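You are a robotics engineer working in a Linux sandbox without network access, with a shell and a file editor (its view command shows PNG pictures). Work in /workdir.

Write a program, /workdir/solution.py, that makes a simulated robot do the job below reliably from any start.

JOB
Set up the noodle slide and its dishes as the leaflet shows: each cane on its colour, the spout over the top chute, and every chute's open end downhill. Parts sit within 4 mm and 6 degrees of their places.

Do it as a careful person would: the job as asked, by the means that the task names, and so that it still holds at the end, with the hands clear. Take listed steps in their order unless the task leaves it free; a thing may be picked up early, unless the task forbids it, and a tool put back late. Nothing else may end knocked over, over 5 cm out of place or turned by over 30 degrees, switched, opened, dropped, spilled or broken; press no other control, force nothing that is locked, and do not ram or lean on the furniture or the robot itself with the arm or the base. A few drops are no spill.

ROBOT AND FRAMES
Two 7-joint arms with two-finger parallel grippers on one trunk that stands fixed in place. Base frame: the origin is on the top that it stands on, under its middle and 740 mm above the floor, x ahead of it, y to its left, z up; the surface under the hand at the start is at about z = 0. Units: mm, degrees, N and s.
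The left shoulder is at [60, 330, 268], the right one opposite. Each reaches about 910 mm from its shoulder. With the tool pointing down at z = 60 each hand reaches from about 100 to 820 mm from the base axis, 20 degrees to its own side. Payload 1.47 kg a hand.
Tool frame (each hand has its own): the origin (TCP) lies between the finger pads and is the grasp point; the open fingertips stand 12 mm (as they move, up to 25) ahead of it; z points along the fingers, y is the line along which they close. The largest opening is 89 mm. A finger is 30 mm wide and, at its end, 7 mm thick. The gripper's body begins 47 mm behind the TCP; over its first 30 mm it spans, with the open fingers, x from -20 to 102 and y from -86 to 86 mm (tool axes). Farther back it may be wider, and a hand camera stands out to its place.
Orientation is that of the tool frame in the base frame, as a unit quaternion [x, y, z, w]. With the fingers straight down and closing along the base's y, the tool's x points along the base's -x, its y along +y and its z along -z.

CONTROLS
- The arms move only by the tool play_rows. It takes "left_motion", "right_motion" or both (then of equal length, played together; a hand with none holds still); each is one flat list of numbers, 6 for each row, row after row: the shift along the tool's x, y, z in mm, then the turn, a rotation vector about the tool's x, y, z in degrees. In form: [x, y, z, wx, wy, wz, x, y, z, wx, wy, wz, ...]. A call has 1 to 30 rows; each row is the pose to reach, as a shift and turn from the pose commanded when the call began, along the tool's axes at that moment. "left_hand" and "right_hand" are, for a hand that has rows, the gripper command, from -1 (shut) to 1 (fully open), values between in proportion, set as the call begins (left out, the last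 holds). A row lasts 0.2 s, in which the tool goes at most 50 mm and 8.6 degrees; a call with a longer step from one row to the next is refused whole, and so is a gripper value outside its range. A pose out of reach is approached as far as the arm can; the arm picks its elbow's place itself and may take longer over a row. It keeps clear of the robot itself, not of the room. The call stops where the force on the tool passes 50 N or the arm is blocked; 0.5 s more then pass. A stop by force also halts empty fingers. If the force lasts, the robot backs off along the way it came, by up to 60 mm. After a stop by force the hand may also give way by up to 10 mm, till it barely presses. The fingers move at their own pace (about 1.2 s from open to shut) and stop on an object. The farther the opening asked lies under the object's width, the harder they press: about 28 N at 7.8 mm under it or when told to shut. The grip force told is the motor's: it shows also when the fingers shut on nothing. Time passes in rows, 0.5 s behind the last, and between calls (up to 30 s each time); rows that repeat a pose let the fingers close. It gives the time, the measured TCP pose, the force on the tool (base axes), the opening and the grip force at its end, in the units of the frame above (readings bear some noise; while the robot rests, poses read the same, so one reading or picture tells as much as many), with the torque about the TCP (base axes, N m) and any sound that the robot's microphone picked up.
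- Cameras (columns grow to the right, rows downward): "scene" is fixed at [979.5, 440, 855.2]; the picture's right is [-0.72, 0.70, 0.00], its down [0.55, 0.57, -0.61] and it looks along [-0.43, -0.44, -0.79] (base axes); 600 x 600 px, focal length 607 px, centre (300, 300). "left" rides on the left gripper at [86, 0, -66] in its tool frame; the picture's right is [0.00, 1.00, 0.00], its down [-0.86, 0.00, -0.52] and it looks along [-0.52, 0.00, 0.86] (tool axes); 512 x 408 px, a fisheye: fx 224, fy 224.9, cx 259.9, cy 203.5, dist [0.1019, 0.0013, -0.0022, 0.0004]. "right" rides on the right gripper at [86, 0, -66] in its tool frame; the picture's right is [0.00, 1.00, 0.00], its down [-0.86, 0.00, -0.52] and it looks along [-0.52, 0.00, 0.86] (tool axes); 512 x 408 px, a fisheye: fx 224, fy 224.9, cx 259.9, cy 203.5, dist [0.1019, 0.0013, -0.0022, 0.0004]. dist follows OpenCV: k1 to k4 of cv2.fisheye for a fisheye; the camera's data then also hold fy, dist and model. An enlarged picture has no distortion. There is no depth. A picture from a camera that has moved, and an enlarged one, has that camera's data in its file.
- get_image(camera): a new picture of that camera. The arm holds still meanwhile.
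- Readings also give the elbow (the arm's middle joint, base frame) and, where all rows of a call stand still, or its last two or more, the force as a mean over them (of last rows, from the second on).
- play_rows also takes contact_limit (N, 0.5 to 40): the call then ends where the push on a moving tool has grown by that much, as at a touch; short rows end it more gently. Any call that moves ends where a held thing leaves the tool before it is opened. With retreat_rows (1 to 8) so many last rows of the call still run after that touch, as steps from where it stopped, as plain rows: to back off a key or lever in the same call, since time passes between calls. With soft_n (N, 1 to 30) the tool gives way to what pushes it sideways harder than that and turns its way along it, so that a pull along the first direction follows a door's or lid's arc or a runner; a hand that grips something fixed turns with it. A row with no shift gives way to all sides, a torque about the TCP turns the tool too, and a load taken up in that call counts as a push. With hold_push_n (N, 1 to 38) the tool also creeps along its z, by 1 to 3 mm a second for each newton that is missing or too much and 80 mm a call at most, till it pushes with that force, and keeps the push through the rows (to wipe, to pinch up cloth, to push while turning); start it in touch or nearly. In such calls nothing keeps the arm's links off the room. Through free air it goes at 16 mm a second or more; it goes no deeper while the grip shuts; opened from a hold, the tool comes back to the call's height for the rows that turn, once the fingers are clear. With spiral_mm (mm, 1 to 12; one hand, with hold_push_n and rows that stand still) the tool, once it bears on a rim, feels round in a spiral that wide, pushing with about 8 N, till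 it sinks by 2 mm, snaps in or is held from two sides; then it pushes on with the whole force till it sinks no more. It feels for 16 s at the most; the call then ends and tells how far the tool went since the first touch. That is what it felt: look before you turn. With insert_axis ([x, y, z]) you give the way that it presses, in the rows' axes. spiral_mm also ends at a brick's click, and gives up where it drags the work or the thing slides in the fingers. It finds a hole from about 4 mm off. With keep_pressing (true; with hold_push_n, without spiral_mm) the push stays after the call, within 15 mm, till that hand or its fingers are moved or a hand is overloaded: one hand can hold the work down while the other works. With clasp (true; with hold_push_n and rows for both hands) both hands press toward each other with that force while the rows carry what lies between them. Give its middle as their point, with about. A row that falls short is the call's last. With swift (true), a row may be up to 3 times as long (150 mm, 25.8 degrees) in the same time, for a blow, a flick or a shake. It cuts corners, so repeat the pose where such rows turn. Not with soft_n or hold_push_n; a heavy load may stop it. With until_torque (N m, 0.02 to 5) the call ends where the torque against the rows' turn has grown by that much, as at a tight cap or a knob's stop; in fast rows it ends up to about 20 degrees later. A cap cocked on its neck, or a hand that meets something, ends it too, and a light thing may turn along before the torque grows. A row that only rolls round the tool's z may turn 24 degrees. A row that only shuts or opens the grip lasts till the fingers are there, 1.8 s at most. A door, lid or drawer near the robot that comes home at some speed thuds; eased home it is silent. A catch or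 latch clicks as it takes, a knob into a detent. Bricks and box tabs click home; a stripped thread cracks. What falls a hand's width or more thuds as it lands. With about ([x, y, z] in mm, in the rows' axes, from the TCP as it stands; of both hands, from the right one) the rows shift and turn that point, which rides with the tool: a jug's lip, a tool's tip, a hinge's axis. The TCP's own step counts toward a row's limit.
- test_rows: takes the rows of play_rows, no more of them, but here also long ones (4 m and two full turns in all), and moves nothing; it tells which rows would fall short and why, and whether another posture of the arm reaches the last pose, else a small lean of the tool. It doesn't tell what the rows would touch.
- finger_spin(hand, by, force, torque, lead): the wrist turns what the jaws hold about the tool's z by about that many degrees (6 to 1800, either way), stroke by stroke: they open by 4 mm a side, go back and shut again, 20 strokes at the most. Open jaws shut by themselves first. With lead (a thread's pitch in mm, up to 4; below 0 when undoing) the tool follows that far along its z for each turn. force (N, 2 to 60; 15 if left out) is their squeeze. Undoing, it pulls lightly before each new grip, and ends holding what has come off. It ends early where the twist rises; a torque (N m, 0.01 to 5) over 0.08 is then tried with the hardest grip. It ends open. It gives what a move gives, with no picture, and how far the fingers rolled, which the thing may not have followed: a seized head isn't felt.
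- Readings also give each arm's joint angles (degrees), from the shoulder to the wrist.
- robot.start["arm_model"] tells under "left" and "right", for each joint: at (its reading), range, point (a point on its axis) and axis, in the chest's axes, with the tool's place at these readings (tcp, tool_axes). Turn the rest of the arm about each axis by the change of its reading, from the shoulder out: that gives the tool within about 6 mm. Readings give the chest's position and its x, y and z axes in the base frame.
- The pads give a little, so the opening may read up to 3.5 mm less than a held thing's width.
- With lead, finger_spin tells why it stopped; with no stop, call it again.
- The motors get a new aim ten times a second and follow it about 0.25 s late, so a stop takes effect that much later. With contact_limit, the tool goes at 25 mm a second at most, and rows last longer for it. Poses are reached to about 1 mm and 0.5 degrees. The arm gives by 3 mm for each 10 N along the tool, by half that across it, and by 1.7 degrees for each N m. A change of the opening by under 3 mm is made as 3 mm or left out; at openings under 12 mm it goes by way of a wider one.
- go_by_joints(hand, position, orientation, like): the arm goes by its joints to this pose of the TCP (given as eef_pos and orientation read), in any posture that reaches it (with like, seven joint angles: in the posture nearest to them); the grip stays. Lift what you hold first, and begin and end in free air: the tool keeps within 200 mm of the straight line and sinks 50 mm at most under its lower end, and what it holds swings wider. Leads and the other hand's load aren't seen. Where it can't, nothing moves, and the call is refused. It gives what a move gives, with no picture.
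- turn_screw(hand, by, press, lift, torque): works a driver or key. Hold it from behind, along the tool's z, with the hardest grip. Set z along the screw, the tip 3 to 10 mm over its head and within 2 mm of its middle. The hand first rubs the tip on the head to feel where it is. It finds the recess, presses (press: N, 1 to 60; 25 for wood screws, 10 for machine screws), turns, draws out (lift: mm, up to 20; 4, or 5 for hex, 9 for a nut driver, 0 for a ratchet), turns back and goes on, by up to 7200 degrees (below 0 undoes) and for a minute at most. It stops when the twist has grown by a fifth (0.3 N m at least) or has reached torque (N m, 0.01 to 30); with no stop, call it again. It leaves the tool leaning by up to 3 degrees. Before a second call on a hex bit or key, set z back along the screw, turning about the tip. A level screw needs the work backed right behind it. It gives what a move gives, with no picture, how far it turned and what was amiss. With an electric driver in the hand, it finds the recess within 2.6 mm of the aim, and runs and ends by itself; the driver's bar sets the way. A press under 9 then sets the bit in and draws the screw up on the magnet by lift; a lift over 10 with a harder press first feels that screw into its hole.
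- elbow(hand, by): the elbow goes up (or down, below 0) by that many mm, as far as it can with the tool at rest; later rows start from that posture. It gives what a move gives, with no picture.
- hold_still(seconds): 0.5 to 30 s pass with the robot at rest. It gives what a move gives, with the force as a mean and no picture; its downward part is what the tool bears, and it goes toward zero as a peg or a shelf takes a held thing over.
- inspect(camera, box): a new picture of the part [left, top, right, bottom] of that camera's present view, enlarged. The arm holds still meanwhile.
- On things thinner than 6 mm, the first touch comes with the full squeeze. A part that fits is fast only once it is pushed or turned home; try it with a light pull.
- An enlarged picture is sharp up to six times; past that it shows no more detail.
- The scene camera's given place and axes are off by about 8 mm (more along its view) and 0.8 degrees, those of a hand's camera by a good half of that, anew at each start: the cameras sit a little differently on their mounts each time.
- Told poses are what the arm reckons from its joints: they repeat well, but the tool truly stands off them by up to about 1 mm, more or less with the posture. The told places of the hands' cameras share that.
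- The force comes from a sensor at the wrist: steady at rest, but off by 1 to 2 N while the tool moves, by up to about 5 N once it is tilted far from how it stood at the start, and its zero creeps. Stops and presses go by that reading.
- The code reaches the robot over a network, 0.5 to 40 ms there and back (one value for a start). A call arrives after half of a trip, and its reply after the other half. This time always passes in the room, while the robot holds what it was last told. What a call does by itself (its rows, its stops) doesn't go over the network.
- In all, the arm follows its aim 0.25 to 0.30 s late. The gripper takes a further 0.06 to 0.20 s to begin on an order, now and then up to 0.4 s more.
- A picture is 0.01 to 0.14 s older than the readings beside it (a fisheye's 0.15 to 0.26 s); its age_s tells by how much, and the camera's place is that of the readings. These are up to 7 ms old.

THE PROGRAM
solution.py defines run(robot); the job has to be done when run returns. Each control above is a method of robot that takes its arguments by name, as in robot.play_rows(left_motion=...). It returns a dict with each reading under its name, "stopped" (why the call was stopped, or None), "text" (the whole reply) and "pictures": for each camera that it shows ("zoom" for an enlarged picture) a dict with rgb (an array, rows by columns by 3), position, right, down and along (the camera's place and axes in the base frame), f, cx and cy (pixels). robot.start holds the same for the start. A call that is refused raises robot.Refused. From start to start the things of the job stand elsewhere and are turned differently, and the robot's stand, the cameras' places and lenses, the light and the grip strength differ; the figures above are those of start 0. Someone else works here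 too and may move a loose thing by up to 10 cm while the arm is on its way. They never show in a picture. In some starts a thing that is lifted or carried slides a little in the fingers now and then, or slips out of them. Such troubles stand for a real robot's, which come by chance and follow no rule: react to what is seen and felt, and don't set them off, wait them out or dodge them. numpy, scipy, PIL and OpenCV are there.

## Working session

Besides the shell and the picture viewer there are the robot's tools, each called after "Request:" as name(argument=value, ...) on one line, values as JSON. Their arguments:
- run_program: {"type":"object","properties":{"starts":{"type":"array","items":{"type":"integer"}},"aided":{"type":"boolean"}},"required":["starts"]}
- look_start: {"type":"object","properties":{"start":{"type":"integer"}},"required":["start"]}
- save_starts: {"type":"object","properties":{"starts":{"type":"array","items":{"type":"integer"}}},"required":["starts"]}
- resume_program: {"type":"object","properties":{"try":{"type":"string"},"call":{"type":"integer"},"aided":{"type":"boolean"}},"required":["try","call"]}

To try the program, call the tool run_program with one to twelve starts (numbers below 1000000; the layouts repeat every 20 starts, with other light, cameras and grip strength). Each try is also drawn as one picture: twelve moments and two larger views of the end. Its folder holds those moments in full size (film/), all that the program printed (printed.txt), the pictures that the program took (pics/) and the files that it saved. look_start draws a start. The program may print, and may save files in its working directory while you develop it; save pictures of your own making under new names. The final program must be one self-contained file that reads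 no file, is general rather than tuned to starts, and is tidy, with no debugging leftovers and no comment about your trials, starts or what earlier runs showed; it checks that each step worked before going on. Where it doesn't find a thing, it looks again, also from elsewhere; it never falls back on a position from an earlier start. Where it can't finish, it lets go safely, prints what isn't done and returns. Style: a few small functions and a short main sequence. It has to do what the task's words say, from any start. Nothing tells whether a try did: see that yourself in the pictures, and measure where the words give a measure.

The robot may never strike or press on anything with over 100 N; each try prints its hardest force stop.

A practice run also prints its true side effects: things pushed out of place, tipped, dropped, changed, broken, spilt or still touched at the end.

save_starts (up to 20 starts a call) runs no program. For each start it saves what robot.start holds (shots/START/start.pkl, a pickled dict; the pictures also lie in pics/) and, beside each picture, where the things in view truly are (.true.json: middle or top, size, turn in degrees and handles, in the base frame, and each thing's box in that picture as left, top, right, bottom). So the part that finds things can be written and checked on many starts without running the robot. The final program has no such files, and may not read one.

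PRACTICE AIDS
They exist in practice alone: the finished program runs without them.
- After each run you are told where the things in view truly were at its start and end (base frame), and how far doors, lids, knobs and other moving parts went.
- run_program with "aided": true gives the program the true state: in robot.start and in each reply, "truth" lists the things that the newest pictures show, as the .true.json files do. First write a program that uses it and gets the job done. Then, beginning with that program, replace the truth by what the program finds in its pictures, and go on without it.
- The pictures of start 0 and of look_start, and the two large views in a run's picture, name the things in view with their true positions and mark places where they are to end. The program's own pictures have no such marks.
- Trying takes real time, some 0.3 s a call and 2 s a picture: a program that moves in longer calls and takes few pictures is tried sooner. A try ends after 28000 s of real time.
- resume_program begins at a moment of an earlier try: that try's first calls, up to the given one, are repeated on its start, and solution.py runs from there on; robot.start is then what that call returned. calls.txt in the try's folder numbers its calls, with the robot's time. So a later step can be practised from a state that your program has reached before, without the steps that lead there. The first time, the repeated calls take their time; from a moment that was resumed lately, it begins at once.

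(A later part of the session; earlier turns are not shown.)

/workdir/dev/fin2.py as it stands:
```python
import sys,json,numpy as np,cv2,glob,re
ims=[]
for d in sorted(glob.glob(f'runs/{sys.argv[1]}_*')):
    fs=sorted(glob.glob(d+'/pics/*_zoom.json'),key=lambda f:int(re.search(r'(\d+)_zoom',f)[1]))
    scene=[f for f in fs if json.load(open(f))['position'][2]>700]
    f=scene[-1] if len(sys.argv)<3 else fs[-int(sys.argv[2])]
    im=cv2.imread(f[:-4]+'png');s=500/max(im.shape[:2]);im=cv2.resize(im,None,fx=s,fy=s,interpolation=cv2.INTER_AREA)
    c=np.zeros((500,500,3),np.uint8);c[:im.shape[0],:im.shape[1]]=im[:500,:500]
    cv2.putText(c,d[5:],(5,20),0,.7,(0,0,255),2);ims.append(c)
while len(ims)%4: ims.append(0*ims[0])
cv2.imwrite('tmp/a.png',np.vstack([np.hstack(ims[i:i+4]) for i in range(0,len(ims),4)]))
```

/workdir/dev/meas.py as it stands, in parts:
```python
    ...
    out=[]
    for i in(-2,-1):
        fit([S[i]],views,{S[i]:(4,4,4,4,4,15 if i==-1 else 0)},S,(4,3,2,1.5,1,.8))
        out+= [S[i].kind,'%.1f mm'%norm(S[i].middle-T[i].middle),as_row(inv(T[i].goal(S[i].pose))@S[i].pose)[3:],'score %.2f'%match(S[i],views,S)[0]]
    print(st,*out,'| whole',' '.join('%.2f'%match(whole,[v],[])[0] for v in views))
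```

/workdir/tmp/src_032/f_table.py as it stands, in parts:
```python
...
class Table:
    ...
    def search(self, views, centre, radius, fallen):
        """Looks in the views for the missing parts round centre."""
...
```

Request:
run_program(starts=[89,96,98,120,121,123,126,130,133,134,135,137])

```text
start 89: the program ran to its end; ended at 1234 s after 772 calls; force stops 0; side effects: none; picture: runs/032_start89/film.png
truly, at the start (base frame, mm): noodle slide base middle [566.0, -59.0, 18.0], turned 92.0 degrees; basin middle [656.0, -300.0, 23.0], turned -14.0 degrees; draining basket middle [646.0, -443.0, 28.0], turned -106.0 degrees; dipping cup middle [524.0, -306.0, 29.0], turned -86.0 degrees; dipping cup middle [533.0, -371.0, 29.0], turned 85.0 degrees; ginger pot middle [552.0, -446.0, 22.0], turned -50.0 degrees; pot lid middle [431.0, -442.0, 20.0], turned 85.0 degrees; yellow banded cane middle [331.0, 236.0, 25.0], turned -138.0 degrees; yellow banded cane middle [488.0, 136.0, 31.0], turned -175.0 degrees; bamboo chute middle [670.0, 238.0, 36.0], turned 93.0 degrees; blue banded cane middle [407.0, 240.0, 54.0], turned 141.0 degrees; blue banded cane middle [479.0, 230.0, 54.0], turned 119.0 degrees; bamboo chute middle [602.0, 235.0, 36.0], turned 93.0 degrees; red banded cane middle [423.0, 287.0, 76.0], turned 93.0 degrees; red banded cane middle [466.0, 329.0, 76.0], turned 93.0 degrees; bamboo chute middle [534.0, 232.0, 36.0], turned 93.0 degrees
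truly, at the end (base frame, mm): noodle slide base middle [566.0, -59.0, 18.0], turned 92.0 degrees; basin middle [630.0, -133.0, 33.0], turned 40.0 degrees; draining basket middle [630.0, -134.0, 42.0], turned -72.0 degrees; dipping cup middle [565.0, -16.0, 39.0], turned -138.0 degrees; dipping cup middle [548.0, -87.0, 39.0], turned -87.0 degrees; ginger pot middle [543.0, -157.0, 32.0], turned 96.0 degrees; pot lid middle [543.0, -157.0, 55.0], turned 126.0 degrees; yellow banded cane middle [643.0, -58.0, 41.0], turned -85.0 degrees; yellow banded cane middle [641.0, 22.0, 41.0], turned 20.0 degrees; bamboo chute middle [642.0, -18.0, 83.0], turned -88.0 degrees; blue banded cane middle [588.0, 44.0, 64.0], turned 87.0 degrees; blue banded cane middle [508.0, 41.0, 64.0], turned 162.0 degrees; bamboo chute middle [548.0, 43.0, 128.0], turned 2.0 degrees; red banded cane middle [487.0, -91.0, 86.0], turned 63.0 degrees; red banded cane middle [485.0, -11.0, 86.0], turned 77.0 degrees; bamboo chute middle [486.0, -51.0, 173.0], turned 92.0 degrees
basket: it was not where it had been seen
The noodle slide is set up.

start 96: the program ran to its end; ended at 1220 s after 745 calls; force stops 0; side effects: none; picture: runs/032_start96/film.png
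truly, at the start (base frame, mm): noodle slide base middle [550.0, -20.0, 18.0], turned 90.0 degrees; basin middle [635.0, -240.0, 23.0], turned 91.0 degrees; draining basket middle [671.0, -390.0, 28.0], turned 136.0 degrees; dipping cup middle [530.0, -222.0, 29.0], turned 91.0 degrees; dipping cup middle [531.0, -302.0, 29.0], turned 91.0 degrees; ginger pot middle [521.0, -366.0, 22.0], turned -63.0 degrees; pot lid middle [437.0, -383.0, 20.0], turned 91.0 degrees; yellow banded cane middle [455.0, 256.0, 31.0], turned -4.0 degrees; yellow banded cane middle [572.0, 133.0, 25.0], turned -178.0 degrees; bamboo chute middle [675.0, 275.0, 36.0], turned 90.0 degrees; blue banded cane middle [332.0, 330.0, 48.0], turned 174.0 degrees; blue banded cane middle [475.0, 295.0, 54.0], turned 90.0 degrees; bamboo chute middle [607.0, 275.0, 36.0], turned 90.0 degrees; red banded cane middle [430.0, 335.0, 76.0], turned 90.0 degrees; red banded cane middle [475.0, 375.0, 76.0], turned 90.0 degrees; bamboo chute middle [539.0, 275.0, 36.0], turned 90.0 degrees
truly, at the end (base frame, mm): noodle slide base middle [551.0, -20.0, 18.0], turned 90.0 degrees; basin middle [612.0, -97.0, 33.0], turned -79.0 degrees; draining basket middle [613.0, -97.0, 42.0], turned 18.0 degrees; dipping cup middle [551.0, 22.0, 39.0], turned -116.0 degrees; dipping cup middle [531.0, -48.0, 39.0], turned -157.0 degrees; ginger pot middle [524.0, -118.0, 32.0], turned -23.0 degrees; pot lid middle [524.0, -118.0, 55.0], turned -92.0 degrees; yellow banded cane middle [628.0, -22.0, 41.0], turned 179.0 degrees; yellow banded cane middle [628.0, 58.0, 41.0], turned 132.0 degrees; bamboo chute middle [628.0, 18.0, 83.0], turned -90.0 degrees; blue banded cane middle [575.0, 82.0, 64.0], turned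 -34.0 degrees; blue banded cane middle [495.0, 82.0, 64.0], turned 5.0 degrees; bamboo chute middle [471.0, -10.0, 173.0], turned 90.0 degrees; red banded cane middle [471.0, 30.0, 86.0], turned 116.0 degrees; red banded cane middle [471.0, -50.0, 86.0], turned 57.0 degrees; bamboo chute middle [535.0, 82.0, 128.0], turned 0.0 degrees
The noodle slide is set up.

start 98: the program ran to its end; ended at 1364 s after 853 calls; force stops 0; side effects: none; picture: runs/032_start98/film.png
truly, at the start (base frame, mm): noodle slide base middle [547.0, -68.0, 18.0], turned 98.0 degrees; basin middle [600.0, -305.0, 23.0], turned 90.0 degrees; draining basket middle [600.0, -425.0, 28.0], turned 90.0 degrees; dipping cup middle [495.0, -285.0, 29.0], turned 90.0 degrees; dipping cup middle [465.0, -373.0, 29.0], turned 66.0 degrees; ginger pot middle [496.0, -462.0, 22.0], turned -99.0 degrees; pot lid middle [379.0, -429.0, 20.0], turned -134.0 degrees; yellow banded cane middle [294.0, 240.0, 25.0], turned -155.0 degrees; yellow banded cane middle [425.0, 165.0, 31.0], turned 90.0 degrees; bamboo chute middle [625.0, 225.0, 36.0], turned 90.0 degrees; blue banded cane middle [377.0, 183.0, 54.0], turned 87.0 degrees; blue banded cane middle [426.0, 275.0, 54.0], turned 27.0 degrees; bamboo chute middle [557.0, 225.0, 36.0], turned 90.0 degrees; red banded cane middle [380.0, 285.0, 76.0], turned 90.0 degrees; red banded cane middle [425.0, 325.0, 76.0], turned 90.0 degrees; bamboo chute middle [489.0, 225.0, 36.0], turned 90.0 degrees
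truly, at the end (base frame, mm): noodle slide base middle [547.0, -68.0, 18.0], turned 98.0 degrees; basin middle [618.0, -135.0, 33.0], turned 121.0 degrees; draining basket middle [618.0, -133.0, 42.0], turned -75.0 degrees; dipping cup middle [542.0, -26.0, 39.0], turned -133.0 degrees; dipping cup middle [532.0, -98.0, 39.0], turned 169.0 degrees; ginger pot middle [535.0, -168.0, 32.0], turned -3.0 degrees; pot lid middle [535.0, -169.0, 55.0], turned 32.0 degrees; yellow banded cane middle [624.0, -59.0, 41.0], turned -2.0 degrees; yellow banded cane middle [613.0, 20.0, 41.0], turned 8.0 degrees; bamboo chute middle [618.0, -20.0, 83.0], turned -82.0 degrees; blue banded cane middle [478.0, 26.0, 64.0], turned -135.0 degrees; blue banded cane middle [558.0, 37.0, 64.0], turned -90.0 degrees; bamboo chute middle [467.0, -69.0, 173.0], turned 98.0 degrees; red banded cane middle [461.0, -29.0, 86.0], turned 28.0 degrees; red banded cane middle [472.0, -108.0, 86.0], turned 83.0 degrees; bamboo chute middle [518.0, 31.0, 128.0], turned 8.0 degrees
basin: the fingers did not get hold of it
spout: it slipped out of the fingers
The noodle slide is set up.

start 120: the program ran to its end; ended at 1315 s after 813 calls; force stops 0; side effects: none; picture: runs/032_start120/film.png
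truly, at the start (base frame, mm): noodle slide base middle [533.0, -40.0, 18.0], turned -7.0 degrees; basin middle [640.0, -245.0, 23.0], turned 107.0 degrees; draining basket middle [602.0, -401.0, 28.0], turned -180.0 degrees; dipping cup middle [545.0, -235.0, 29.0], turned 90.0 degrees; dipping cup middle [501.0, -321.0, 29.0], turned -79.0 degrees; ginger pot middle [495.0, -389.0, 22.0], turned -31.0 degrees; pot lid middle [421.0, -398.0, 20.0], turned -10.0 degrees; yellow banded cane middle [379.0, 249.0, 25.0], turned -75.0 degrees; yellow banded cane middle [483.0, 188.0, 31.0], turned -50.0 degrees; bamboo chute middle [675.0, 275.0, 36.0], turned 90.0 degrees; blue banded cane middle [435.0, 129.0, 48.0], turned -161.0 degrees; blue banded cane middle [475.0, 295.0, 54.0], turned 90.0 degrees; bamboo chute middle [607.0, 275.0, 36.0], turned 90.0 degrees; red banded cane middle [430.0, 335.0, 76.0], turned 90.0 degrees; red banded cane middle [475.0, 375.0, 76.0], turned 90.0 degrees; bamboo chute middle [539.0, 275.0, 36.0], turned 90.0 degrees
truly, at the end (base frame, mm): noodle slide base middle [533.0, -40.0, 18.0], turned -7.0 degrees; basin middle [450.0, -92.0, 33.0], turned -174.0 degrees; draining basket middle [450.0, -92.0, 42.0], turned -100.0 degrees; dipping cup middle [508.0, -18.0, 39.0], turned 115.0 degrees; dipping cup middle [575.0, -46.0, 39.0], turned 126.0 degrees; ginger pot middle [439.0, -2.0, 32.0], turned 20.0 degrees; pot lid middle [439.0, -2.0, 55.0], turned -117.0 degrees; yellow banded cane middle [601.0, -126.0, 41.0], turned -18.0 degrees; yellow banded cane middle [522.0, -117.0, 41.0], turned 73.0 degrees; bamboo chute middle [562.0, -121.0, 83.0], turned 173.0 degrees; blue banded cane middle [641.0, 3.0, 64.0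], turned 28.0 degrees; blue banded cane middle [631.0, -77.0, 64.0], turned -94.0 degrees; bamboo chute middle [636.0, -37.0, 128.0], turned -97.0 degrees; red banded cane middle [592.0, 34.0, 86.0], turned 24.0 degrees; red banded cane middle [512.0, 43.0, 86.0], turned 157.0 degrees; bamboo chute middle [552.0, 38.0, 173.0], turned -7.0 degrees
cup: it was not where it had been seen
The noodle slide is set up.

start 121: the program ran to its end; ended at 1231 s after 769 calls; force stops 0; side effects: none; picture: runs/032_start121/film.png
truly, at the start (base frame, mm): noodle slide base middle [598.0, -27.0, 18.0], turned 93.0 degrees; basin middle [650.0, -255.0, 23.0], turned 90.0 degrees; draining basket middle [670.0, -386.0, 28.0], turned 100.0 degrees; dipping cup middle [545.0, -235.0, 29.0], turned 90.0 degrees; dipping cup middle [562.0, -337.0, 29.0], turned 170.0 degrees; ginger pot middle [542.0, -415.0, 22.0], turned 52.0 degrees; pot lid middle [450.0, -395.0, 20.0], turned 90.0 degrees; yellow banded cane middle [415.0, 189.0, 31.0], turned -146.0 degrees; yellow banded cane middle [475.0, 215.0, 31.0], turned 90.0 degrees; bamboo chute middle [675.0, 275.0, 36.0], turned 90.0 degrees; blue banded cane middle [268.0, 276.0, 48.0], turned -68.0 degrees; blue banded cane middle [475.0, 295.0, 54.0], turned 90.0 degrees; bamboo chute middle [607.0, 275.0, 36.0], turned 90.0 degrees; red banded cane middle [430.0, 335.0, 76.0], turned 90.0 degrees; red banded cane middle [475.0, 375.0, 76.0], turned 90.0 degrees; bamboo chute middle [539.0, 275.0, 36.0], turned 90.0 degrees
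truly, at the end (base frame, mm): noodle slide base middle [598.0, -27.0, 18.0], turned 93.0 degrees; basin middle [663.0, -101.0, 33.0], turned 88.0 degrees; draining basket middle [663.0, -101.0, 42.0], turned -36.0 degrees; dipping cup middle [596.0, 16.0, 39.0], turned 72.0 degrees; dipping cup middle [580.0, -56.0, 39.0], turned 31.0 degrees; ginger pot middle [576.0, -126.0, 32.0], turned -179.0 degrees; pot lid middle [576.0, -126.0, 55.0], turned 142.0 degrees; yellow banded cane middle [671.0, 55.0, 41.0], turned 126.0 degrees; yellow banded cane middle [675.0, -25.0, 41.0], turned -28.0 degrees; bamboo chute middle [673.0, 15.0, 83.0], turned -87.0 degrees; blue banded cane middle [618.0, 76.0, 64.0], turned 74.0 degrees; blue banded cane middle [538.0, 73.0, 64.0], turned -33.0 degrees; bamboo chute middle [518.0, -21.0, 173.0], turned 93.0 degrees; red banded cane middle [520.0, -61.0, 86.0], turned 53.0 degrees; red banded cane middle [515.0, 19.0, 86.0], turned 110.0 degrees; bamboo chute middle [578.0, 74.0, 128.0], turned 3.0 degrees
The noodle slide is set up.

start 123: the program ran to its end; ended at 1401 s after 871 calls; force stops 0; side effects: none; picture: runs/032_start123/film.png
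truly, at the start (base frame, mm): noodle slide base middle [570.0, -16.0, 18.0], turned 97.0 degrees; basin middle [650.0, -255.0, 23.0], turned 90.0 degrees; draining basket middle [647.0, -392.0, 28.0], turned 43.0 degrees; dipping cup middle [521.0, -247.0, 29.0], turned 107.0 degrees; dipping cup middle [545.0, -315.0, 29.0], turned 90.0 degrees; ginger pot middle [519.0, -383.0, 22.0], turned -126.0 degrees; pot lid middle [450.0, -395.0, 20.0], turned 90.0 degrees; yellow banded cane middle [428.0, 237.0, 31.0], turned 175.0 degrees; yellow banded cane middle [475.0, 215.0, 31.0], turned 90.0 degrees; bamboo chute middle [675.0, 275.0, 36.0], turned 90.0 degrees; blue banded cane middle [318.0, 286.0, 48.0], turned -88.0 degrees; blue banded cane middle [475.0, 295.0, 54.0], turned 90.0 degrees; bamboo chute middle [607.0, 275.0, 36.0], turned 90.0 degrees; red banded cane middle [430.0, 335.0, 76.0], turned 90.0 degrees; red banded cane middle [475.0, 375.0, 76.0], turned 90.0 degrees; bamboo chute middle [539.0, 275.0, 36.0], turned 90.0 degrees
truly, at the end (base frame, mm): noodle slide base middle [571.0, -16.0, 18.0], turned 97.0 degrees; basin middle [640.0, -86.0, 33.0], turned 109.0 degrees; draining basket middle [640.0, -87.0, 42.0], turned 167.0 degrees; dipping cup middle [555.0, -46.0, 39.0], turned 128.0 degrees; dipping cup middle [566.0, 25.0, 39.0], turned 82.0 degrees; ginger pot middle [555.0, -117.0, 32.0], turned -41.0 degrees; pot lid middle [556.0, -117.0, 55.0], turned -85.0 degrees; yellow banded cane middle [638.0, 71.0, 41.0], turned 122.0 degrees; yellow banded cane middle [647.0, -9.0, 41.0], turned -22.0 degrees; bamboo chute middle [490.0, -15.0, 173.0], turned 97.0 degrees; blue banded cane middle [584.0, 88.0, 64.0], turned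 -174.0 degrees; blue banded cane middle [504.0, 79.0, 64.0], turned 101.0 degrees; bamboo chute middle [643.0, 31.0, 83.0], turned -83.0 degrees; red banded cane middle [485.0, 25.0, 86.0], turned -33.0 degrees; red banded cane middle [494.0, -55.0, 86.0], turned 100.0 degrees; bamboo chute middle [544.0, 84.0, 128.0], turned 7.0 degrees
The noodle slide is set up.

start 126: the program ran to its end; ended at 1550 s after 930 calls; force stops 0; side effects: none; picture: runs/032_start126/film.png
truly, at the start (base frame, mm): noodle slide base middle [558.0, -15.0, 18.0], turned 90.0 degrees; basin middle [650.0, -255.0, 23.0], turned 90.0 degrees; draining basket middle [650.0, -375.0, 28.0], turned 90.0 degrees; dipping cup middle [543.0, -350.0, 29.0], turned 22.0 degrees; dipping cup middle [483.0, -281.0, 29.0], turned 95.0 degrees; ginger pot middle [552.0, -417.0, 22.0], turned 57.0 degrees; pot lid middle [450.0, -395.0, 20.0], turned 90.0 degrees; yellow banded cane middle [429.0, 282.0, 31.0], turned 22.0 degrees; yellow banded cane middle [491.0, 235.0, 31.0], turned -22.0 degrees; bamboo chute middle [675.0, 275.0, 36.0], turned 90.0 degrees; blue banded cane middle [358.0, 249.0, 48.0], turned -115.0 degrees; blue banded cane middle [475.0, 295.0, 54.0], turned 90.0 degrees; bamboo chute middle [607.0, 275.0, 36.0], turned 90.0 degrees; red banded cane middle [430.0, 335.0, 76.0], turned 90.0 degrees; red banded cane middle [475.0, 375.0, 76.0], turned 90.0 degrees; bamboo chute middle [539.0, 275.0, 36.0], turned 90.0 degrees
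truly, at the end (base frame, mm): noodle slide base middle [558.0, -15.0, 18.0], turned 90.0 degrees; basin middle [619.0, -93.0, 33.0], turned -169.0 degrees; draining basket middle [618.0, -93.0, 42.0], turned -161.0 degrees; dipping cup middle [538.0, -44.0, 39.0], turned -61.0 degrees; dipping cup middle [558.0, 27.0, 39.0], turned 78.0 degrees; ginger pot middle [531.0, -113.0, 32.0], turned -142.0 degrees; pot lid middle [531.0, -113.0, 55.0], turned 73.0 degrees; yellow banded cane middle [635.0, 63.0, 41.0], turned -167.0 degrees; yellow banded cane middle [635.0, -17.0, 41.0], turned -136.0 degrees; bamboo chute middle [478.0, -5.0, 173.0], turned 90.0 degrees; blue banded cane middle [583.0, 87.0, 64.0], turned 131.0 degrees; blue banded cane middle [503.0, 87.0, 64.0], turned 2.0 degrees; bamboo chute middle [635.0, 23.0, 83.0], turned -90.0 degrees; red banded cane middle [478.0, -45.0, 86.0], turned -28.0 degrees; red banded cane middle [478.0, 35.0, 86.0], turned -95.0 degrees; bamboo chute middle [543.0, 87.0, 128.0], turned 0.0 degrees
red cane: it slipped out of the fingers
The noodle slide is set up.

start 130: the program ran to its end; ended at 1363 s after 847 calls; force stops 0; side effects: none; picture: runs/032_start130/film.png
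truly, at the start (base frame, mm): noodle slide base middle [555.0, -34.0, 18.0], turned -177.0 degrees; basin middle [587.0, -251.0, 23.0], turned 92.0 degrees; draining basket middle [619.0, -397.0, 28.0], turned 148.0 degrees; dipping cup middle [482.0, -235.0, 29.0], turned 92.0 degrees; dipping cup middle [485.0, -315.0, 29.0], turned 92.0 degrees; ginger pot middle [469.0, -410.0, 22.0], turned 41.0 degrees; pot lid middle [321.0, -384.0, 15.0], turned -41.0 degrees; yellow banded cane middle [361.0, 229.0, 31.0], turned 22.0 degrees; yellow banded cane middle [502.0, 168.0, 31.0], turned 70.0 degrees; bamboo chute middle [625.0, 275.0, 36.0], turned 90.0 degrees; blue banded cane middle [259.0, 333.0, 48.0], turned 112.0 degrees; blue banded cane middle [439.0, 322.0, 54.0], turned -75.0 degrees; bamboo chute middle [557.0, 275.0, 36.0], turned 90.0 degrees; red banded cane middle [380.0, 335.0, 76.0], turned 90.0 degrees; red banded cane middle [425.0, 375.0, 76.0], turned 90.0 degrees; bamboo chute middle [497.0, 317.0, 35.0], turned 92.0 degrees
truly, at the end (base frame, mm): noodle slide base middle [555.0, -34.0, 18.0], turned -177.0 degrees; basin middle [630.0, 30.0, 33.0], turned -54.0 degrees; draining basket middle [631.0, 29.0, 42.0], turned -13.0 degrees; dipping cup middle [514.0, -36.0, 39.0], turned 175.0 degrees; dipping cup middle [585.0, -52.0, 39.0], turned 146.0 degrees; ginger pot middle [655.0, -56.0, 32.0], turned 163.0 degrees; pot lid middle [655.0, -56.0, 55.0], turned 124.0 degrees; yellow banded cane middle [554.0, 43.0, 41.0], turned 119.0 degrees; yellow banded cane middle [474.0, 39.0, 41.0], turned -144.0 degrees; bamboo chute middle [514.0, 41.0, 83.0], turned 3.0 degrees; blue banded cane middle [452.0, -14.0, 64.0], turned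 58.0 degrees; blue banded cane middle [456.0, -94.0, 64.0], turned 9.0 degrees; bamboo chute middle [454.0, -54.0, 128.0], turned 93.0 degrees; red banded cane middle [509.0, -117.0, 86.0], turned 162.0 degrees; red banded cane middle [589.0, -113.0, 86.0], turned -59.0 degrees; bamboo chute middle [549.0, -114.0, 173.0], turned -177.0 degrees
The noodle slide is set up.

start 133: the program ran to its end; ended at 1253 s after 779 calls; force stops 0; side effects: none; picture: runs/032_start133/film.png
truly, at the start (base frame, mm): noodle slide base middle [508.0, -73.0, 18.0], turned -85.0 degrees; basin middle [622.0, -319.0, 23.0], turned 1.0 degrees; draining basket middle [600.0, -425.0, 28.0], turned 90.0 degrees; dipping cup middle [509.0, -277.0, 29.0], turned -136.0 degrees; dipping cup middle [495.0, -365.0, 29.0], turned 90.0 degrees; ginger pot middle [457.0, -429.0, 22.0], turned -86.0 degrees; pot lid middle [400.0, -445.0, 20.0], turned 90.0 degrees; yellow banded cane middle [291.0, 185.0, 25.0], turned 82.0 degrees; yellow banded cane middle [372.0, 364.0, 25.0], turned -18.0 degrees; bamboo chute middle [631.0, 226.0, 36.0], turned 90.0 degrees; blue banded cane middle [372.0, 131.0, 54.0], turned 91.0 degrees; blue banded cane middle [434.0, 211.0, 54.0], turned 146.0 degrees; bamboo chute middle [564.0, 266.0, 35.0], turned -80.0 degrees; red banded cane middle [386.0, 284.0, 76.0], turned 90.0 degrees; red banded cane middle [430.0, 324.0, 76.0], turned 90.0 degrees; bamboo chute middle [495.0, 225.0, 36.0], turned 90.0 degrees
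truly, at the end (base frame, mm): noodle slide base middle [508.0, -73.0, 18.0], turned -85.0 degrees; basin middle [442.0, -1.0, 33.0], turned 136.0 degrees; draining basket middle [442.0, -1.0, 42.0], turned 9.0 degrees; dipping cup middle [526.0, -43.0, 40.0], turned 111.0 degrees; dipping cup middle [512.0, -115.0, 39.0], turned 93.0 degrees; ginger pot middle [527.0, 27.0, 32.0], turned -75.0 degrees; pot lid middle [527.0, 28.0, 55.0], turned 29.0 degrees; yellow banded cane middle [432.0, -77.0, 41.0], turned 135.0 degrees; yellow banded cane middle [439.0, -157.0, 41.0], turned -69.0 degrees; bamboo chute middle [532.0, -173.0, 128.0], turned -175.0 degrees; blue banded cane middle [572.0, -169.0, 64.0], turned 109.0 degrees; blue banded cane middle [492.0, -176.0, 64.0], turned 176.0 degrees; bamboo chute middle [435.0, -117.0, 83.0], turned 95.0 degrees; red banded cane middle [585.0, -36.0, 86.0], turned 132.0 degrees; red banded cane middle [592.0, -115.0, 86.0], turned 107.0 degrees; bamboo chute middle [589.0, -75.0, 173.0], turned -85.0 degrees
cup: it was not where it had been seen
The noodle slide is set up.

start 134: the program ran to its end; ended at 1270 s after 776 calls; force stops 0; side effects: none; picture: runs/032_start134/film.png
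truly, at the start (base frame, mm): noodle slide base middle [586.0, -13.0, 18.0], turned 89.0 degrees; basin middle [650.0, -255.0, 23.0], turned 90.0 degrees; draining basket middle [651.0, -386.0, 28.0], turned -17.0 degrees; dipping cup middle [545.0, -235.0, 29.0], turned 90.0 degrees; dipping cup middle [542.0, -329.0, 29.0], turned 153.0 degrees; ginger pot middle [511.0, -394.0, 22.0], turned 88.0 degrees; pot lid middle [417.0, -390.0, 20.0], turned -33.0 degrees; yellow banded cane middle [361.0, 323.0, 25.0], turned -70.0 degrees; yellow banded cane middle [481.0, 216.0, 31.0], turned 90.0 degrees; bamboo chute middle [681.0, 277.0, 36.0], turned 90.0 degrees; blue banded cane middle [418.0, 185.0, 54.0], turned 177.0 degrees; blue banded cane middle [484.0, 259.0, 54.0], turned 60.0 degrees; bamboo chute middle [613.0, 277.0, 36.0], turned 90.0 degrees; red banded cane middle [436.0, 336.0, 76.0], turned 90.0 degrees; red banded cane middle [480.0, 376.0, 76.0], turned 90.0 degrees; bamboo chute middle [545.0, 277.0, 36.0], turned 90.0 degrees
truly, at the end (base frame, mm): noodle slide base middle [586.0, -13.0, 18.0], turned 89.0 degrees; basin middle [646.0, -91.0, 33.0], turned 51.0 degrees; draining basket middle [646.0, -91.0, 42.0], turned -97.0 degrees; dipping cup middle [587.0, 30.0, 39.0], turned -118.0 degrees; dipping cup middle [566.0, -41.0, 39.0], turned -112.0 degrees; ginger pot middle [558.0, -111.0, 32.0], turned 152.0 degrees; pot lid middle [558.0, -111.0, 55.0], turned -6.0 degrees; yellow banded cane middle [664.0, 64.0, 41.0], turned -96.0 degrees; yellow banded cane middle [663.0, -16.0, 41.0], turned -56.0 degrees; bamboo chute middle [664.0, 24.0, 83.0], turned -91.0 degrees; blue banded cane middle [613.0, 89.0, 64.0], turned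 79.0 degrees; blue banded cane middle [533.0, 90.0, 64.0], turned 101.0 degrees; bamboo chute middle [506.0, -1.0, 173.0], turned 89.0 degrees; red banded cane middle [505.0, -42.0, 86.0], turned 107.0 degrees; red banded cane middle [507.0, 39.0, 86.0], turned 35.0 degrees; bamboo chute middle [573.0, 90.0, 128.0], turned -1.0 degrees
basket: it was not where it had been seen
The noodle slide is set up.

start 135: the program ran to its end; ended at 1401 s after 823 calls; force stops 0; side effects: none; picture: runs/032_start135/film.png
truly, at the start (base frame, mm): noodle slide base middle [552.0, -19.0, 18.0], turned -84.0 degrees; basin middle [666.0, -236.0, 23.0], turned -169.0 degrees; draining basket middle [683.0, -386.0, 28.0], turned -79.0 degrees; dipping cup middle [521.0, -238.0, 29.0], turned -5.0 degrees; dipping cup middle [545.0, -315.0, 29.0], turned 90.0 degrees; ginger pot middle [480.0, -327.0, 22.0], turned -108.0 degrees; pot lid middle [450.0, -395.0, 20.0], turned 90.0 degrees; yellow banded cane middle [430.0, 255.0, 31.0], turned 169.0 degrees; yellow banded cane middle [475.0, 215.0, 31.0], turned 90.0 degrees; bamboo chute middle [675.0, 275.0, 36.0], turned 90.0 degrees; blue banded cane middle [348.0, 243.0, 48.0], turned -173.0 degrees; blue banded cane middle [475.0, 295.0, 54.0], turned 90.0 degrees; bamboo chute middle [607.0, 275.0, 36.0], turned 90.0 degrees; red banded cane middle [430.0, 335.0, 76.0], turned 90.0 degrees; red banded cane middle [475.0, 375.0, 76.0], turned 90.0 degrees; bamboo chute middle [539.0, 275.0, 36.0], turned 90.0 degrees
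truly, at the end (base frame, mm): noodle slide base middle [552.0, -18.0, 18.0], turned -84.0 degrees; basin middle [484.0, 52.0, 33.0], turned 87.0 degrees; draining basket middle [483.0, 52.0, 42.0], turned -50.0 degrees; dipping cup middle [570.0, 12.0, 39.0], turned -32.0 degrees; dipping cup middle [557.0, -60.0, 39.0], turned 38.0 degrees; ginger pot middle [569.0, 82.0, 32.0], turned -66.0 degrees; pot lid middle [569.0, 82.0, 55.0], turned 162.0 degrees; yellow banded cane middle [475.0, -24.0, 41.0], turned -150.0 degrees; yellow banded cane middle [484.0, -104.0, 41.0], turned 155.0 degrees; bamboo chute middle [480.0, -64.0, 83.0], turned 96.0 degrees; blue banded cane middle [538.0, -123.0, 64.0], turned -171.0 degrees; blue banded cane middle [618.0, -114.0, 64.0], turned -53.0 degrees; bamboo chute middle [578.0, -118.0, 128.0], turned -174.0 degrees; red banded cane middle [629.0, 20.0, 86.0], turned 100.0 degrees; red banded cane middle [637.0, -60.0, 86.0], turned 79.0 degrees; bamboo chute middle [633.0, -20.0, 173.0], turned -84.0 degrees
The noodle slide is set up.

start 137: the program ran to its end; ended at 1295 s after 792 calls; force stops 0; side effects: none; picture: runs/032_start137/film.png
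truly, at the start (base frame, mm): noodle slide base middle [572.0, -14.0, 18.0], turned 91.0 degrees; basin middle [658.0, -261.0, 23.0], turned 91.0 degrees; draining basket middle [658.0, -405.0, 28.0], turned -33.0 degrees; dipping cup middle [519.0, -229.0, 29.0], turned 135.0 degrees; dipping cup middle [508.0, -331.0, 29.0], turned -173.0 degrees; ginger pot middle [521.0, -409.0, 22.0], turned -30.0 degrees; pot lid middle [442.0, -386.0, 20.0], turned -8.0 degrees; yellow banded cane middle [348.0, 292.0, 25.0], turned 15.0 degrees; yellow banded cane middle [475.0, 215.0, 31.0], turned 90.0 degrees; bamboo chute middle [675.0, 275.0, 36.0], turned 90.0 degrees; blue banded cane middle [416.0, 229.0, 54.0], turned -125.0 degrees; blue banded cane middle [475.0, 295.0, 54.0], turned 90.0 degrees; bamboo chute middle [607.0, 275.0, 36.0], turned 90.0 degrees; red banded cane middle [430.0, 335.0, 76.0], turned 90.0 degrees; red banded cane middle [475.0, 375.0, 76.0], turned 90.0 degrees; bamboo chute middle [539.0, 275.0, 36.0], turned 90.0 degrees
truly, at the end (base frame, mm): noodle slide base middle [572.0, -14.0, 18.0], turned 91.0 degrees; basin middle [636.0, -90.0, 33.0], turned -100.0 degrees; draining basket middle [636.0, -91.0, 42.0], turned 167.0 degrees; dipping cup middle [571.0, 27.0, 39.0], turned 134.0 degrees; dipping cup middle [553.0, -43.0, 39.0], turned -15.0 degrees; ginger pot middle [549.0, -113.0, 32.0], turned -29.0 degrees; pot lid middle [549.0, -113.0, 55.0], turned 76.0 degrees; yellow banded cane middle [649.0, -14.0, 41.0], turned -166.0 degrees; yellow banded cane middle [647.0, 65.0, 41.0], turned 90.0 degrees; bamboo chute middle [649.0, 26.0, 83.0], turned -88.0 degrees; blue banded cane middle [515.0, 87.0, 64.0], turned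 -82.0 degrees; blue banded cane middle [595.0, 88.0, 64.0], turned -16.0 degrees; bamboo chute middle [492.0, -6.0, 173.0], turned 91.0 degrees; red banded cane middle [491.0, 34.0, 86.0], turned 45.0 degrees; red banded cane middle [493.0, -46.0, 86.0], turned 145.0 degrees; bamboo chute middle [555.0, 87.0, 128.0], turned 1.0 degrees
The noodle slide is set up.
```

```bash
cd /workdir && timeout 560 ./py dev/meas.py 032 '{"89":[566,-59,92],"96":[551,-20,90],"98":[547,-68,98],"120":[533,-40,-7],"121":[598,-27,93],"123":[571,-16,97],"126":[558,-15,90],"130":[555,-34,-177],"133":[508,-73,-85],"134":[586,-13,89],"135":[552,-18,-84],"137":[572,-14,91]}'; python3 dev/fin2.py 032 1; cp tmp/a.png tmp/e1.png; python3 dev/fin2.py 032; cp tmp/a.png tmp/e2.png; cmp solution.py tmp/solution_032_final.py && echo same
```

```text
89 white cane 1.0 mm [-0.  0. -0.] score 0.81 spout 0.9 mm [ 0.2 -0.7 -0.5] score 0.74 | whole 0.77 0.73 0.74 0.75
96 white cane 0.7 mm [-0.2 -0.1  0. ] score 0.71 spout 0.5 mm [-0.2  0.1  0.2] score 0.72 | whole 0.78 0.71 0.71 0.73
98 white cane 1.1 mm [-0.2  0.  -0. ] score 0.73 spout 2.6 mm [0.6 1.3 0.7] score 0.61 | whole 0.69 0.65 0.64 0.67
120 white cane 0.8 mm [ 0.1 -0.1  0. ] score 0.80 spout 0.3 mm [ 0.3 -0.8  1. ] score 0.68 | whole 0.77 0.70 0.68 0.67
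121 white cane 0.8 mm [-0. -0. -0.] score 0.75 spout 0.9 mm [ 0.6 -0.4 -1.6] score 0.67 | whole 0.73 0.70 0.75 0.77
123 white cane 1.2 mm [-0.   0.3  0. ] score 0.78 spout 0.5 mm [ 0.3  0.1 -0.8] score 0.75 | whole 0.69 0.71 0.74 0.68
126 white cane 0.4 mm [-0.2  0.1 -0. ] score 0.79 spout 0.5 mm [-0.4 -0.3  0.5] score 0.73 | whole 0.72 0.78 0.72 0.74
130 white cane 1.0 mm [ 0.2 -0.7 -0. ] score 0.69 spout 0.5 mm [-0.5  0.9  2.6] score 0.59 | whole 0.49 0.74 0.75 0.73
133 white cane 1.0 mm [-0.  -0.3  0. ] score 0.73 spout 1.6 mm [ 2.  -0.4  2. ] score 0.56 | whole 0.80 0.72 0.73 0.80
134 white cane 1.0 mm [-0.2  0.3  0. ] score 0.77 spout 0.9 mm [ 0.4 -0.5  0.3] score 0.71 | whole 0.69 0.78 0.74 0.78
135 white cane 0.8 mm [ 0.1  0.  -0. ] score 0.84 spout 0.5 mm [0.2 0.  0.7] score 0.60 | whole 0.61 0.62 0.68 0.72
137 white cane 0.9 mm [-0.1  0.1  0. ] score 0.74 spout 0.7 mm [ 1.  -0.1  1.6] score 0.62 | whole 0.75 0.73 0.74 0.74
sameTraceback (most recent call last):
  File "/workdir/dev/fin2.py", line 6, in <module>
    f=scene[-1] if len(sys.argv)<3 else fs[-int(sys.argv[2])]
      ~~~~~^^^^
IndexError: list index out of range
```

View /workdir/tmp/e1.png

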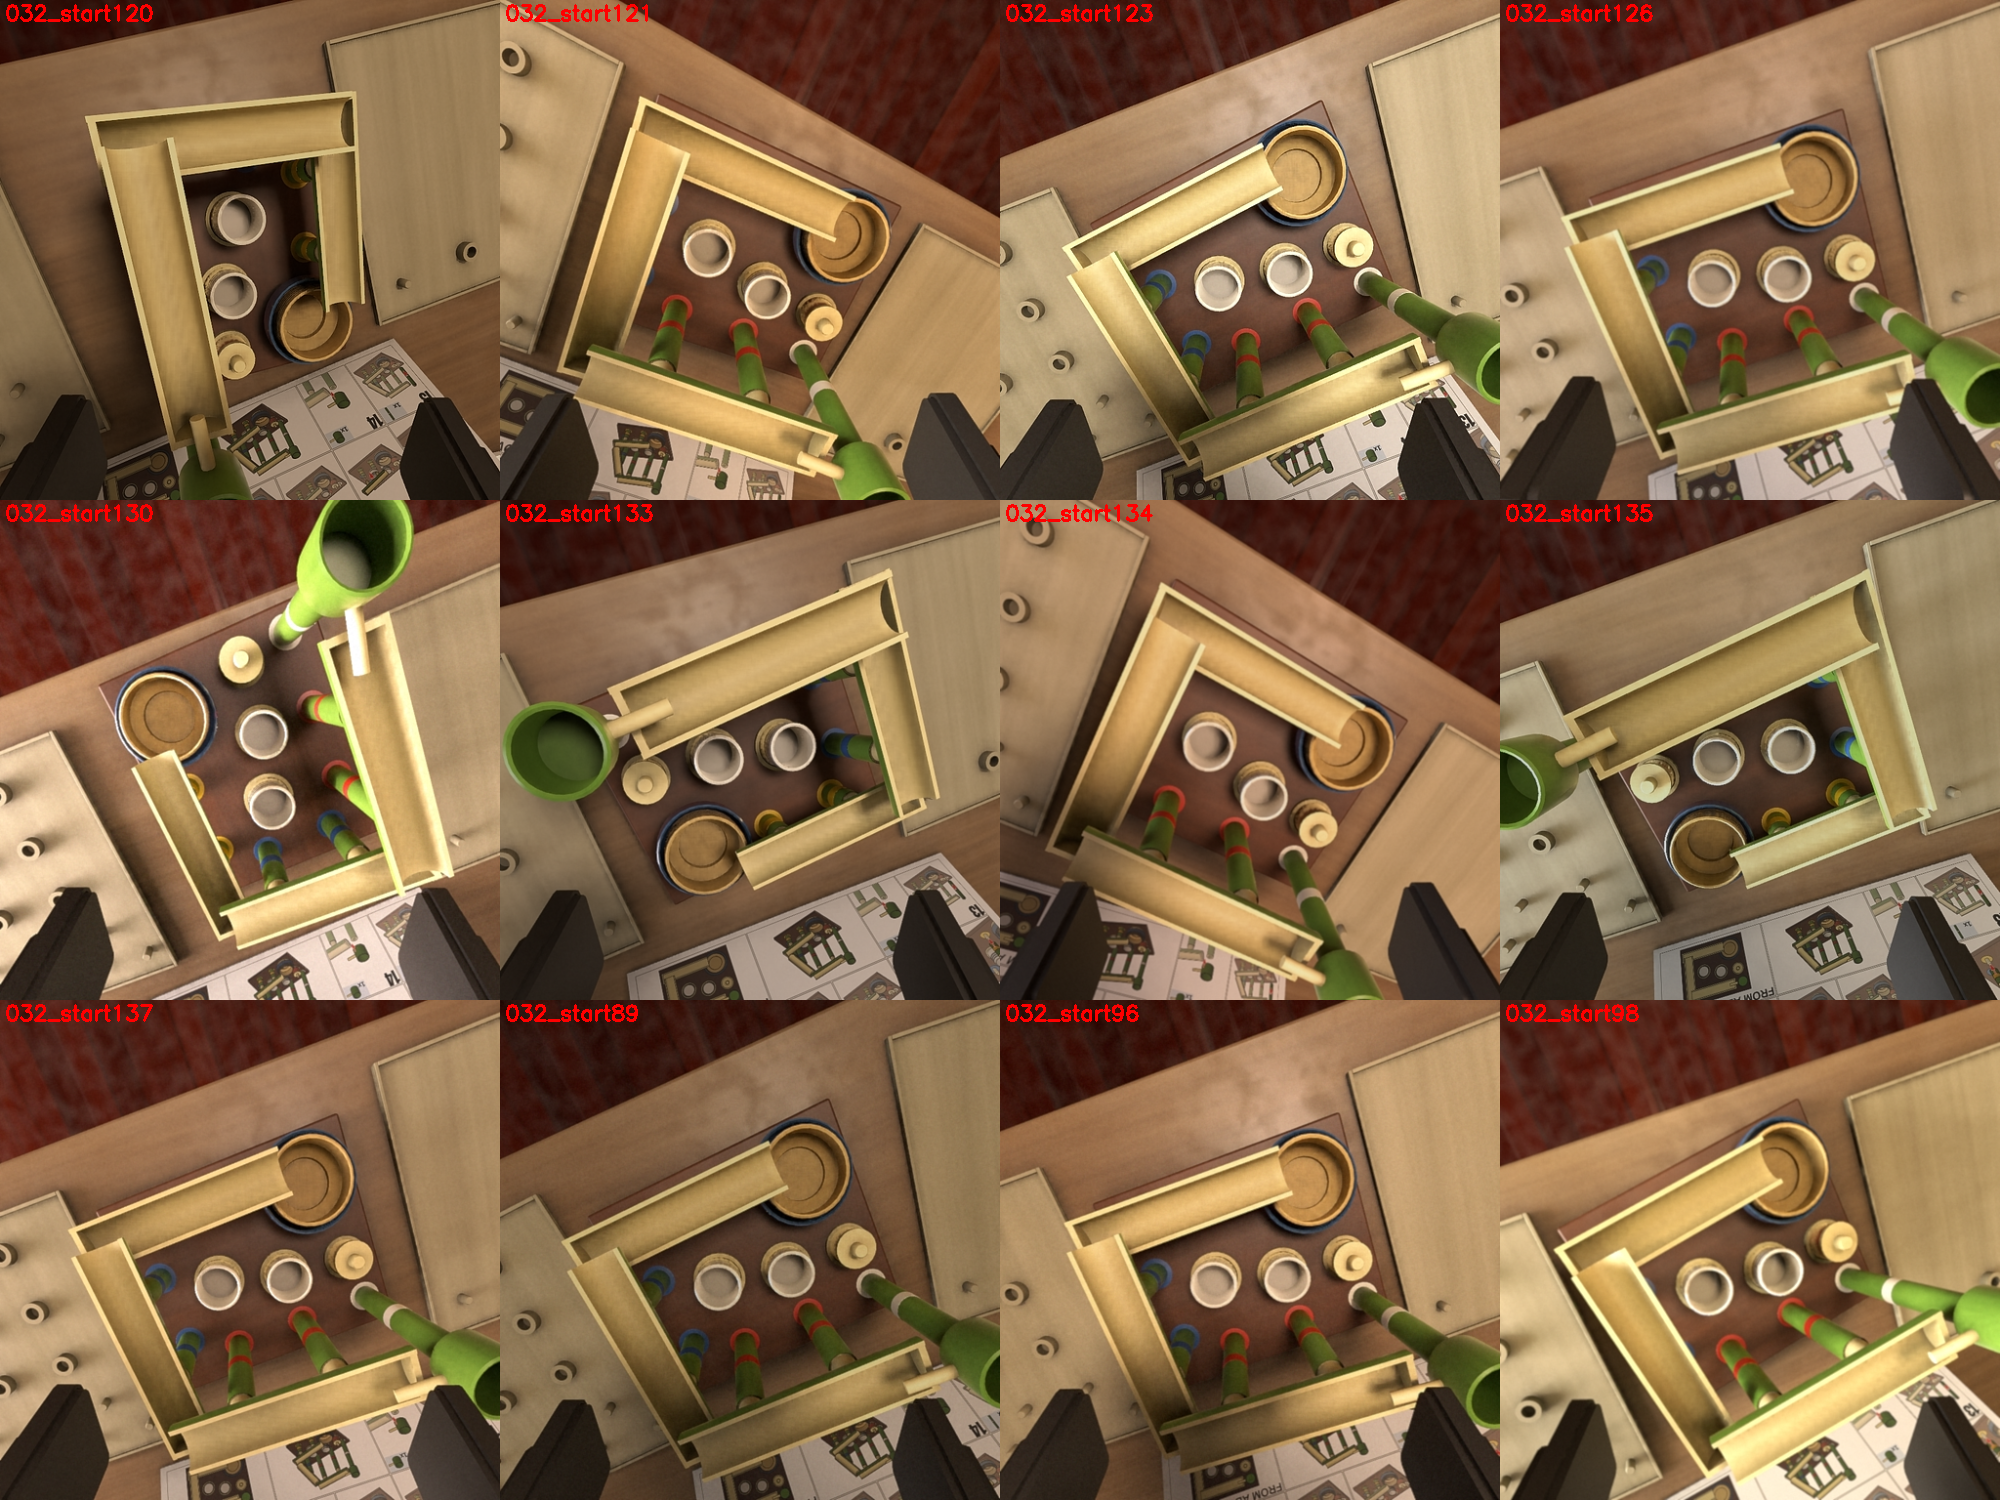

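```bash
cd /workdir && sed -e 's/for i in(-2,-1):/for i in(3,4,-2,-1):/' -e "s/'%.1f mm'%norm(S\[i\].middle-T\[i\].middle)/S[i].middle-T[i].middle/" dev/meas.py > tmp/meas2.py && ./py tmp/meas2.py 032 '{"98":[547,-68,98],"133":[508,-73,-85]}'; python3 - <<'E'
import glob,re,cv2,numpy as np
rows=[]
for s in(98,133):
    fs=sorted(glob.glob(f'runs/032_start{s}/pics/*_zoom.png'),key=lambda f:int(re.search(r'(\d+)_zoom',f)[1]))[-4:-1]
    r=[]
    for f in fs:
        im=cv2.imread(f);k=680/max(im.shape[:2]);im=cv2.resize(im,None,fx=k,fy=k,interpolation=cv2.INTER_AREA)
        c=np.zeros((680,680,3),np.uint8);c[:im.shape[0],:im.shape[1]]=im[:680,:680];r.append(c)
    rows.append(np.hstack(r))
cv2.imwrite('tmp/e3.png',np.vstack(rows))
E
```

```text
98 cup [ 0.1  0.5 -0.6] [ 0. -2.  0.] score 0.78 cup [ 0.1  0.4 -0.9] [ 1.2 -0.8 -0. ] score 0.79 white cane [-0.9 -0.6 -0.2] [-0.2  0.  -0. ] score 0.73 spout [-2.1 -1.2 -0.9] [0.6 1.3 0.7] score 0.61 | whole 0.69 0.65 0.64 0.67
133 cup [-0.3 -0.4  1.6] [ 0.1 -0.7  0. ] score 0.92 cup [0.2 0.1 0.6] [-1.3  2.6  0. ] score 0.87 white cane [-0.2  0.   1. ] [-0.  -0.3  0. ] score 0.73 spout [1.5 0.3 0. ] [ 2.  -0.4  2. ] score 0.56 | whole 0.80 0.72 0.73 0.80
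```

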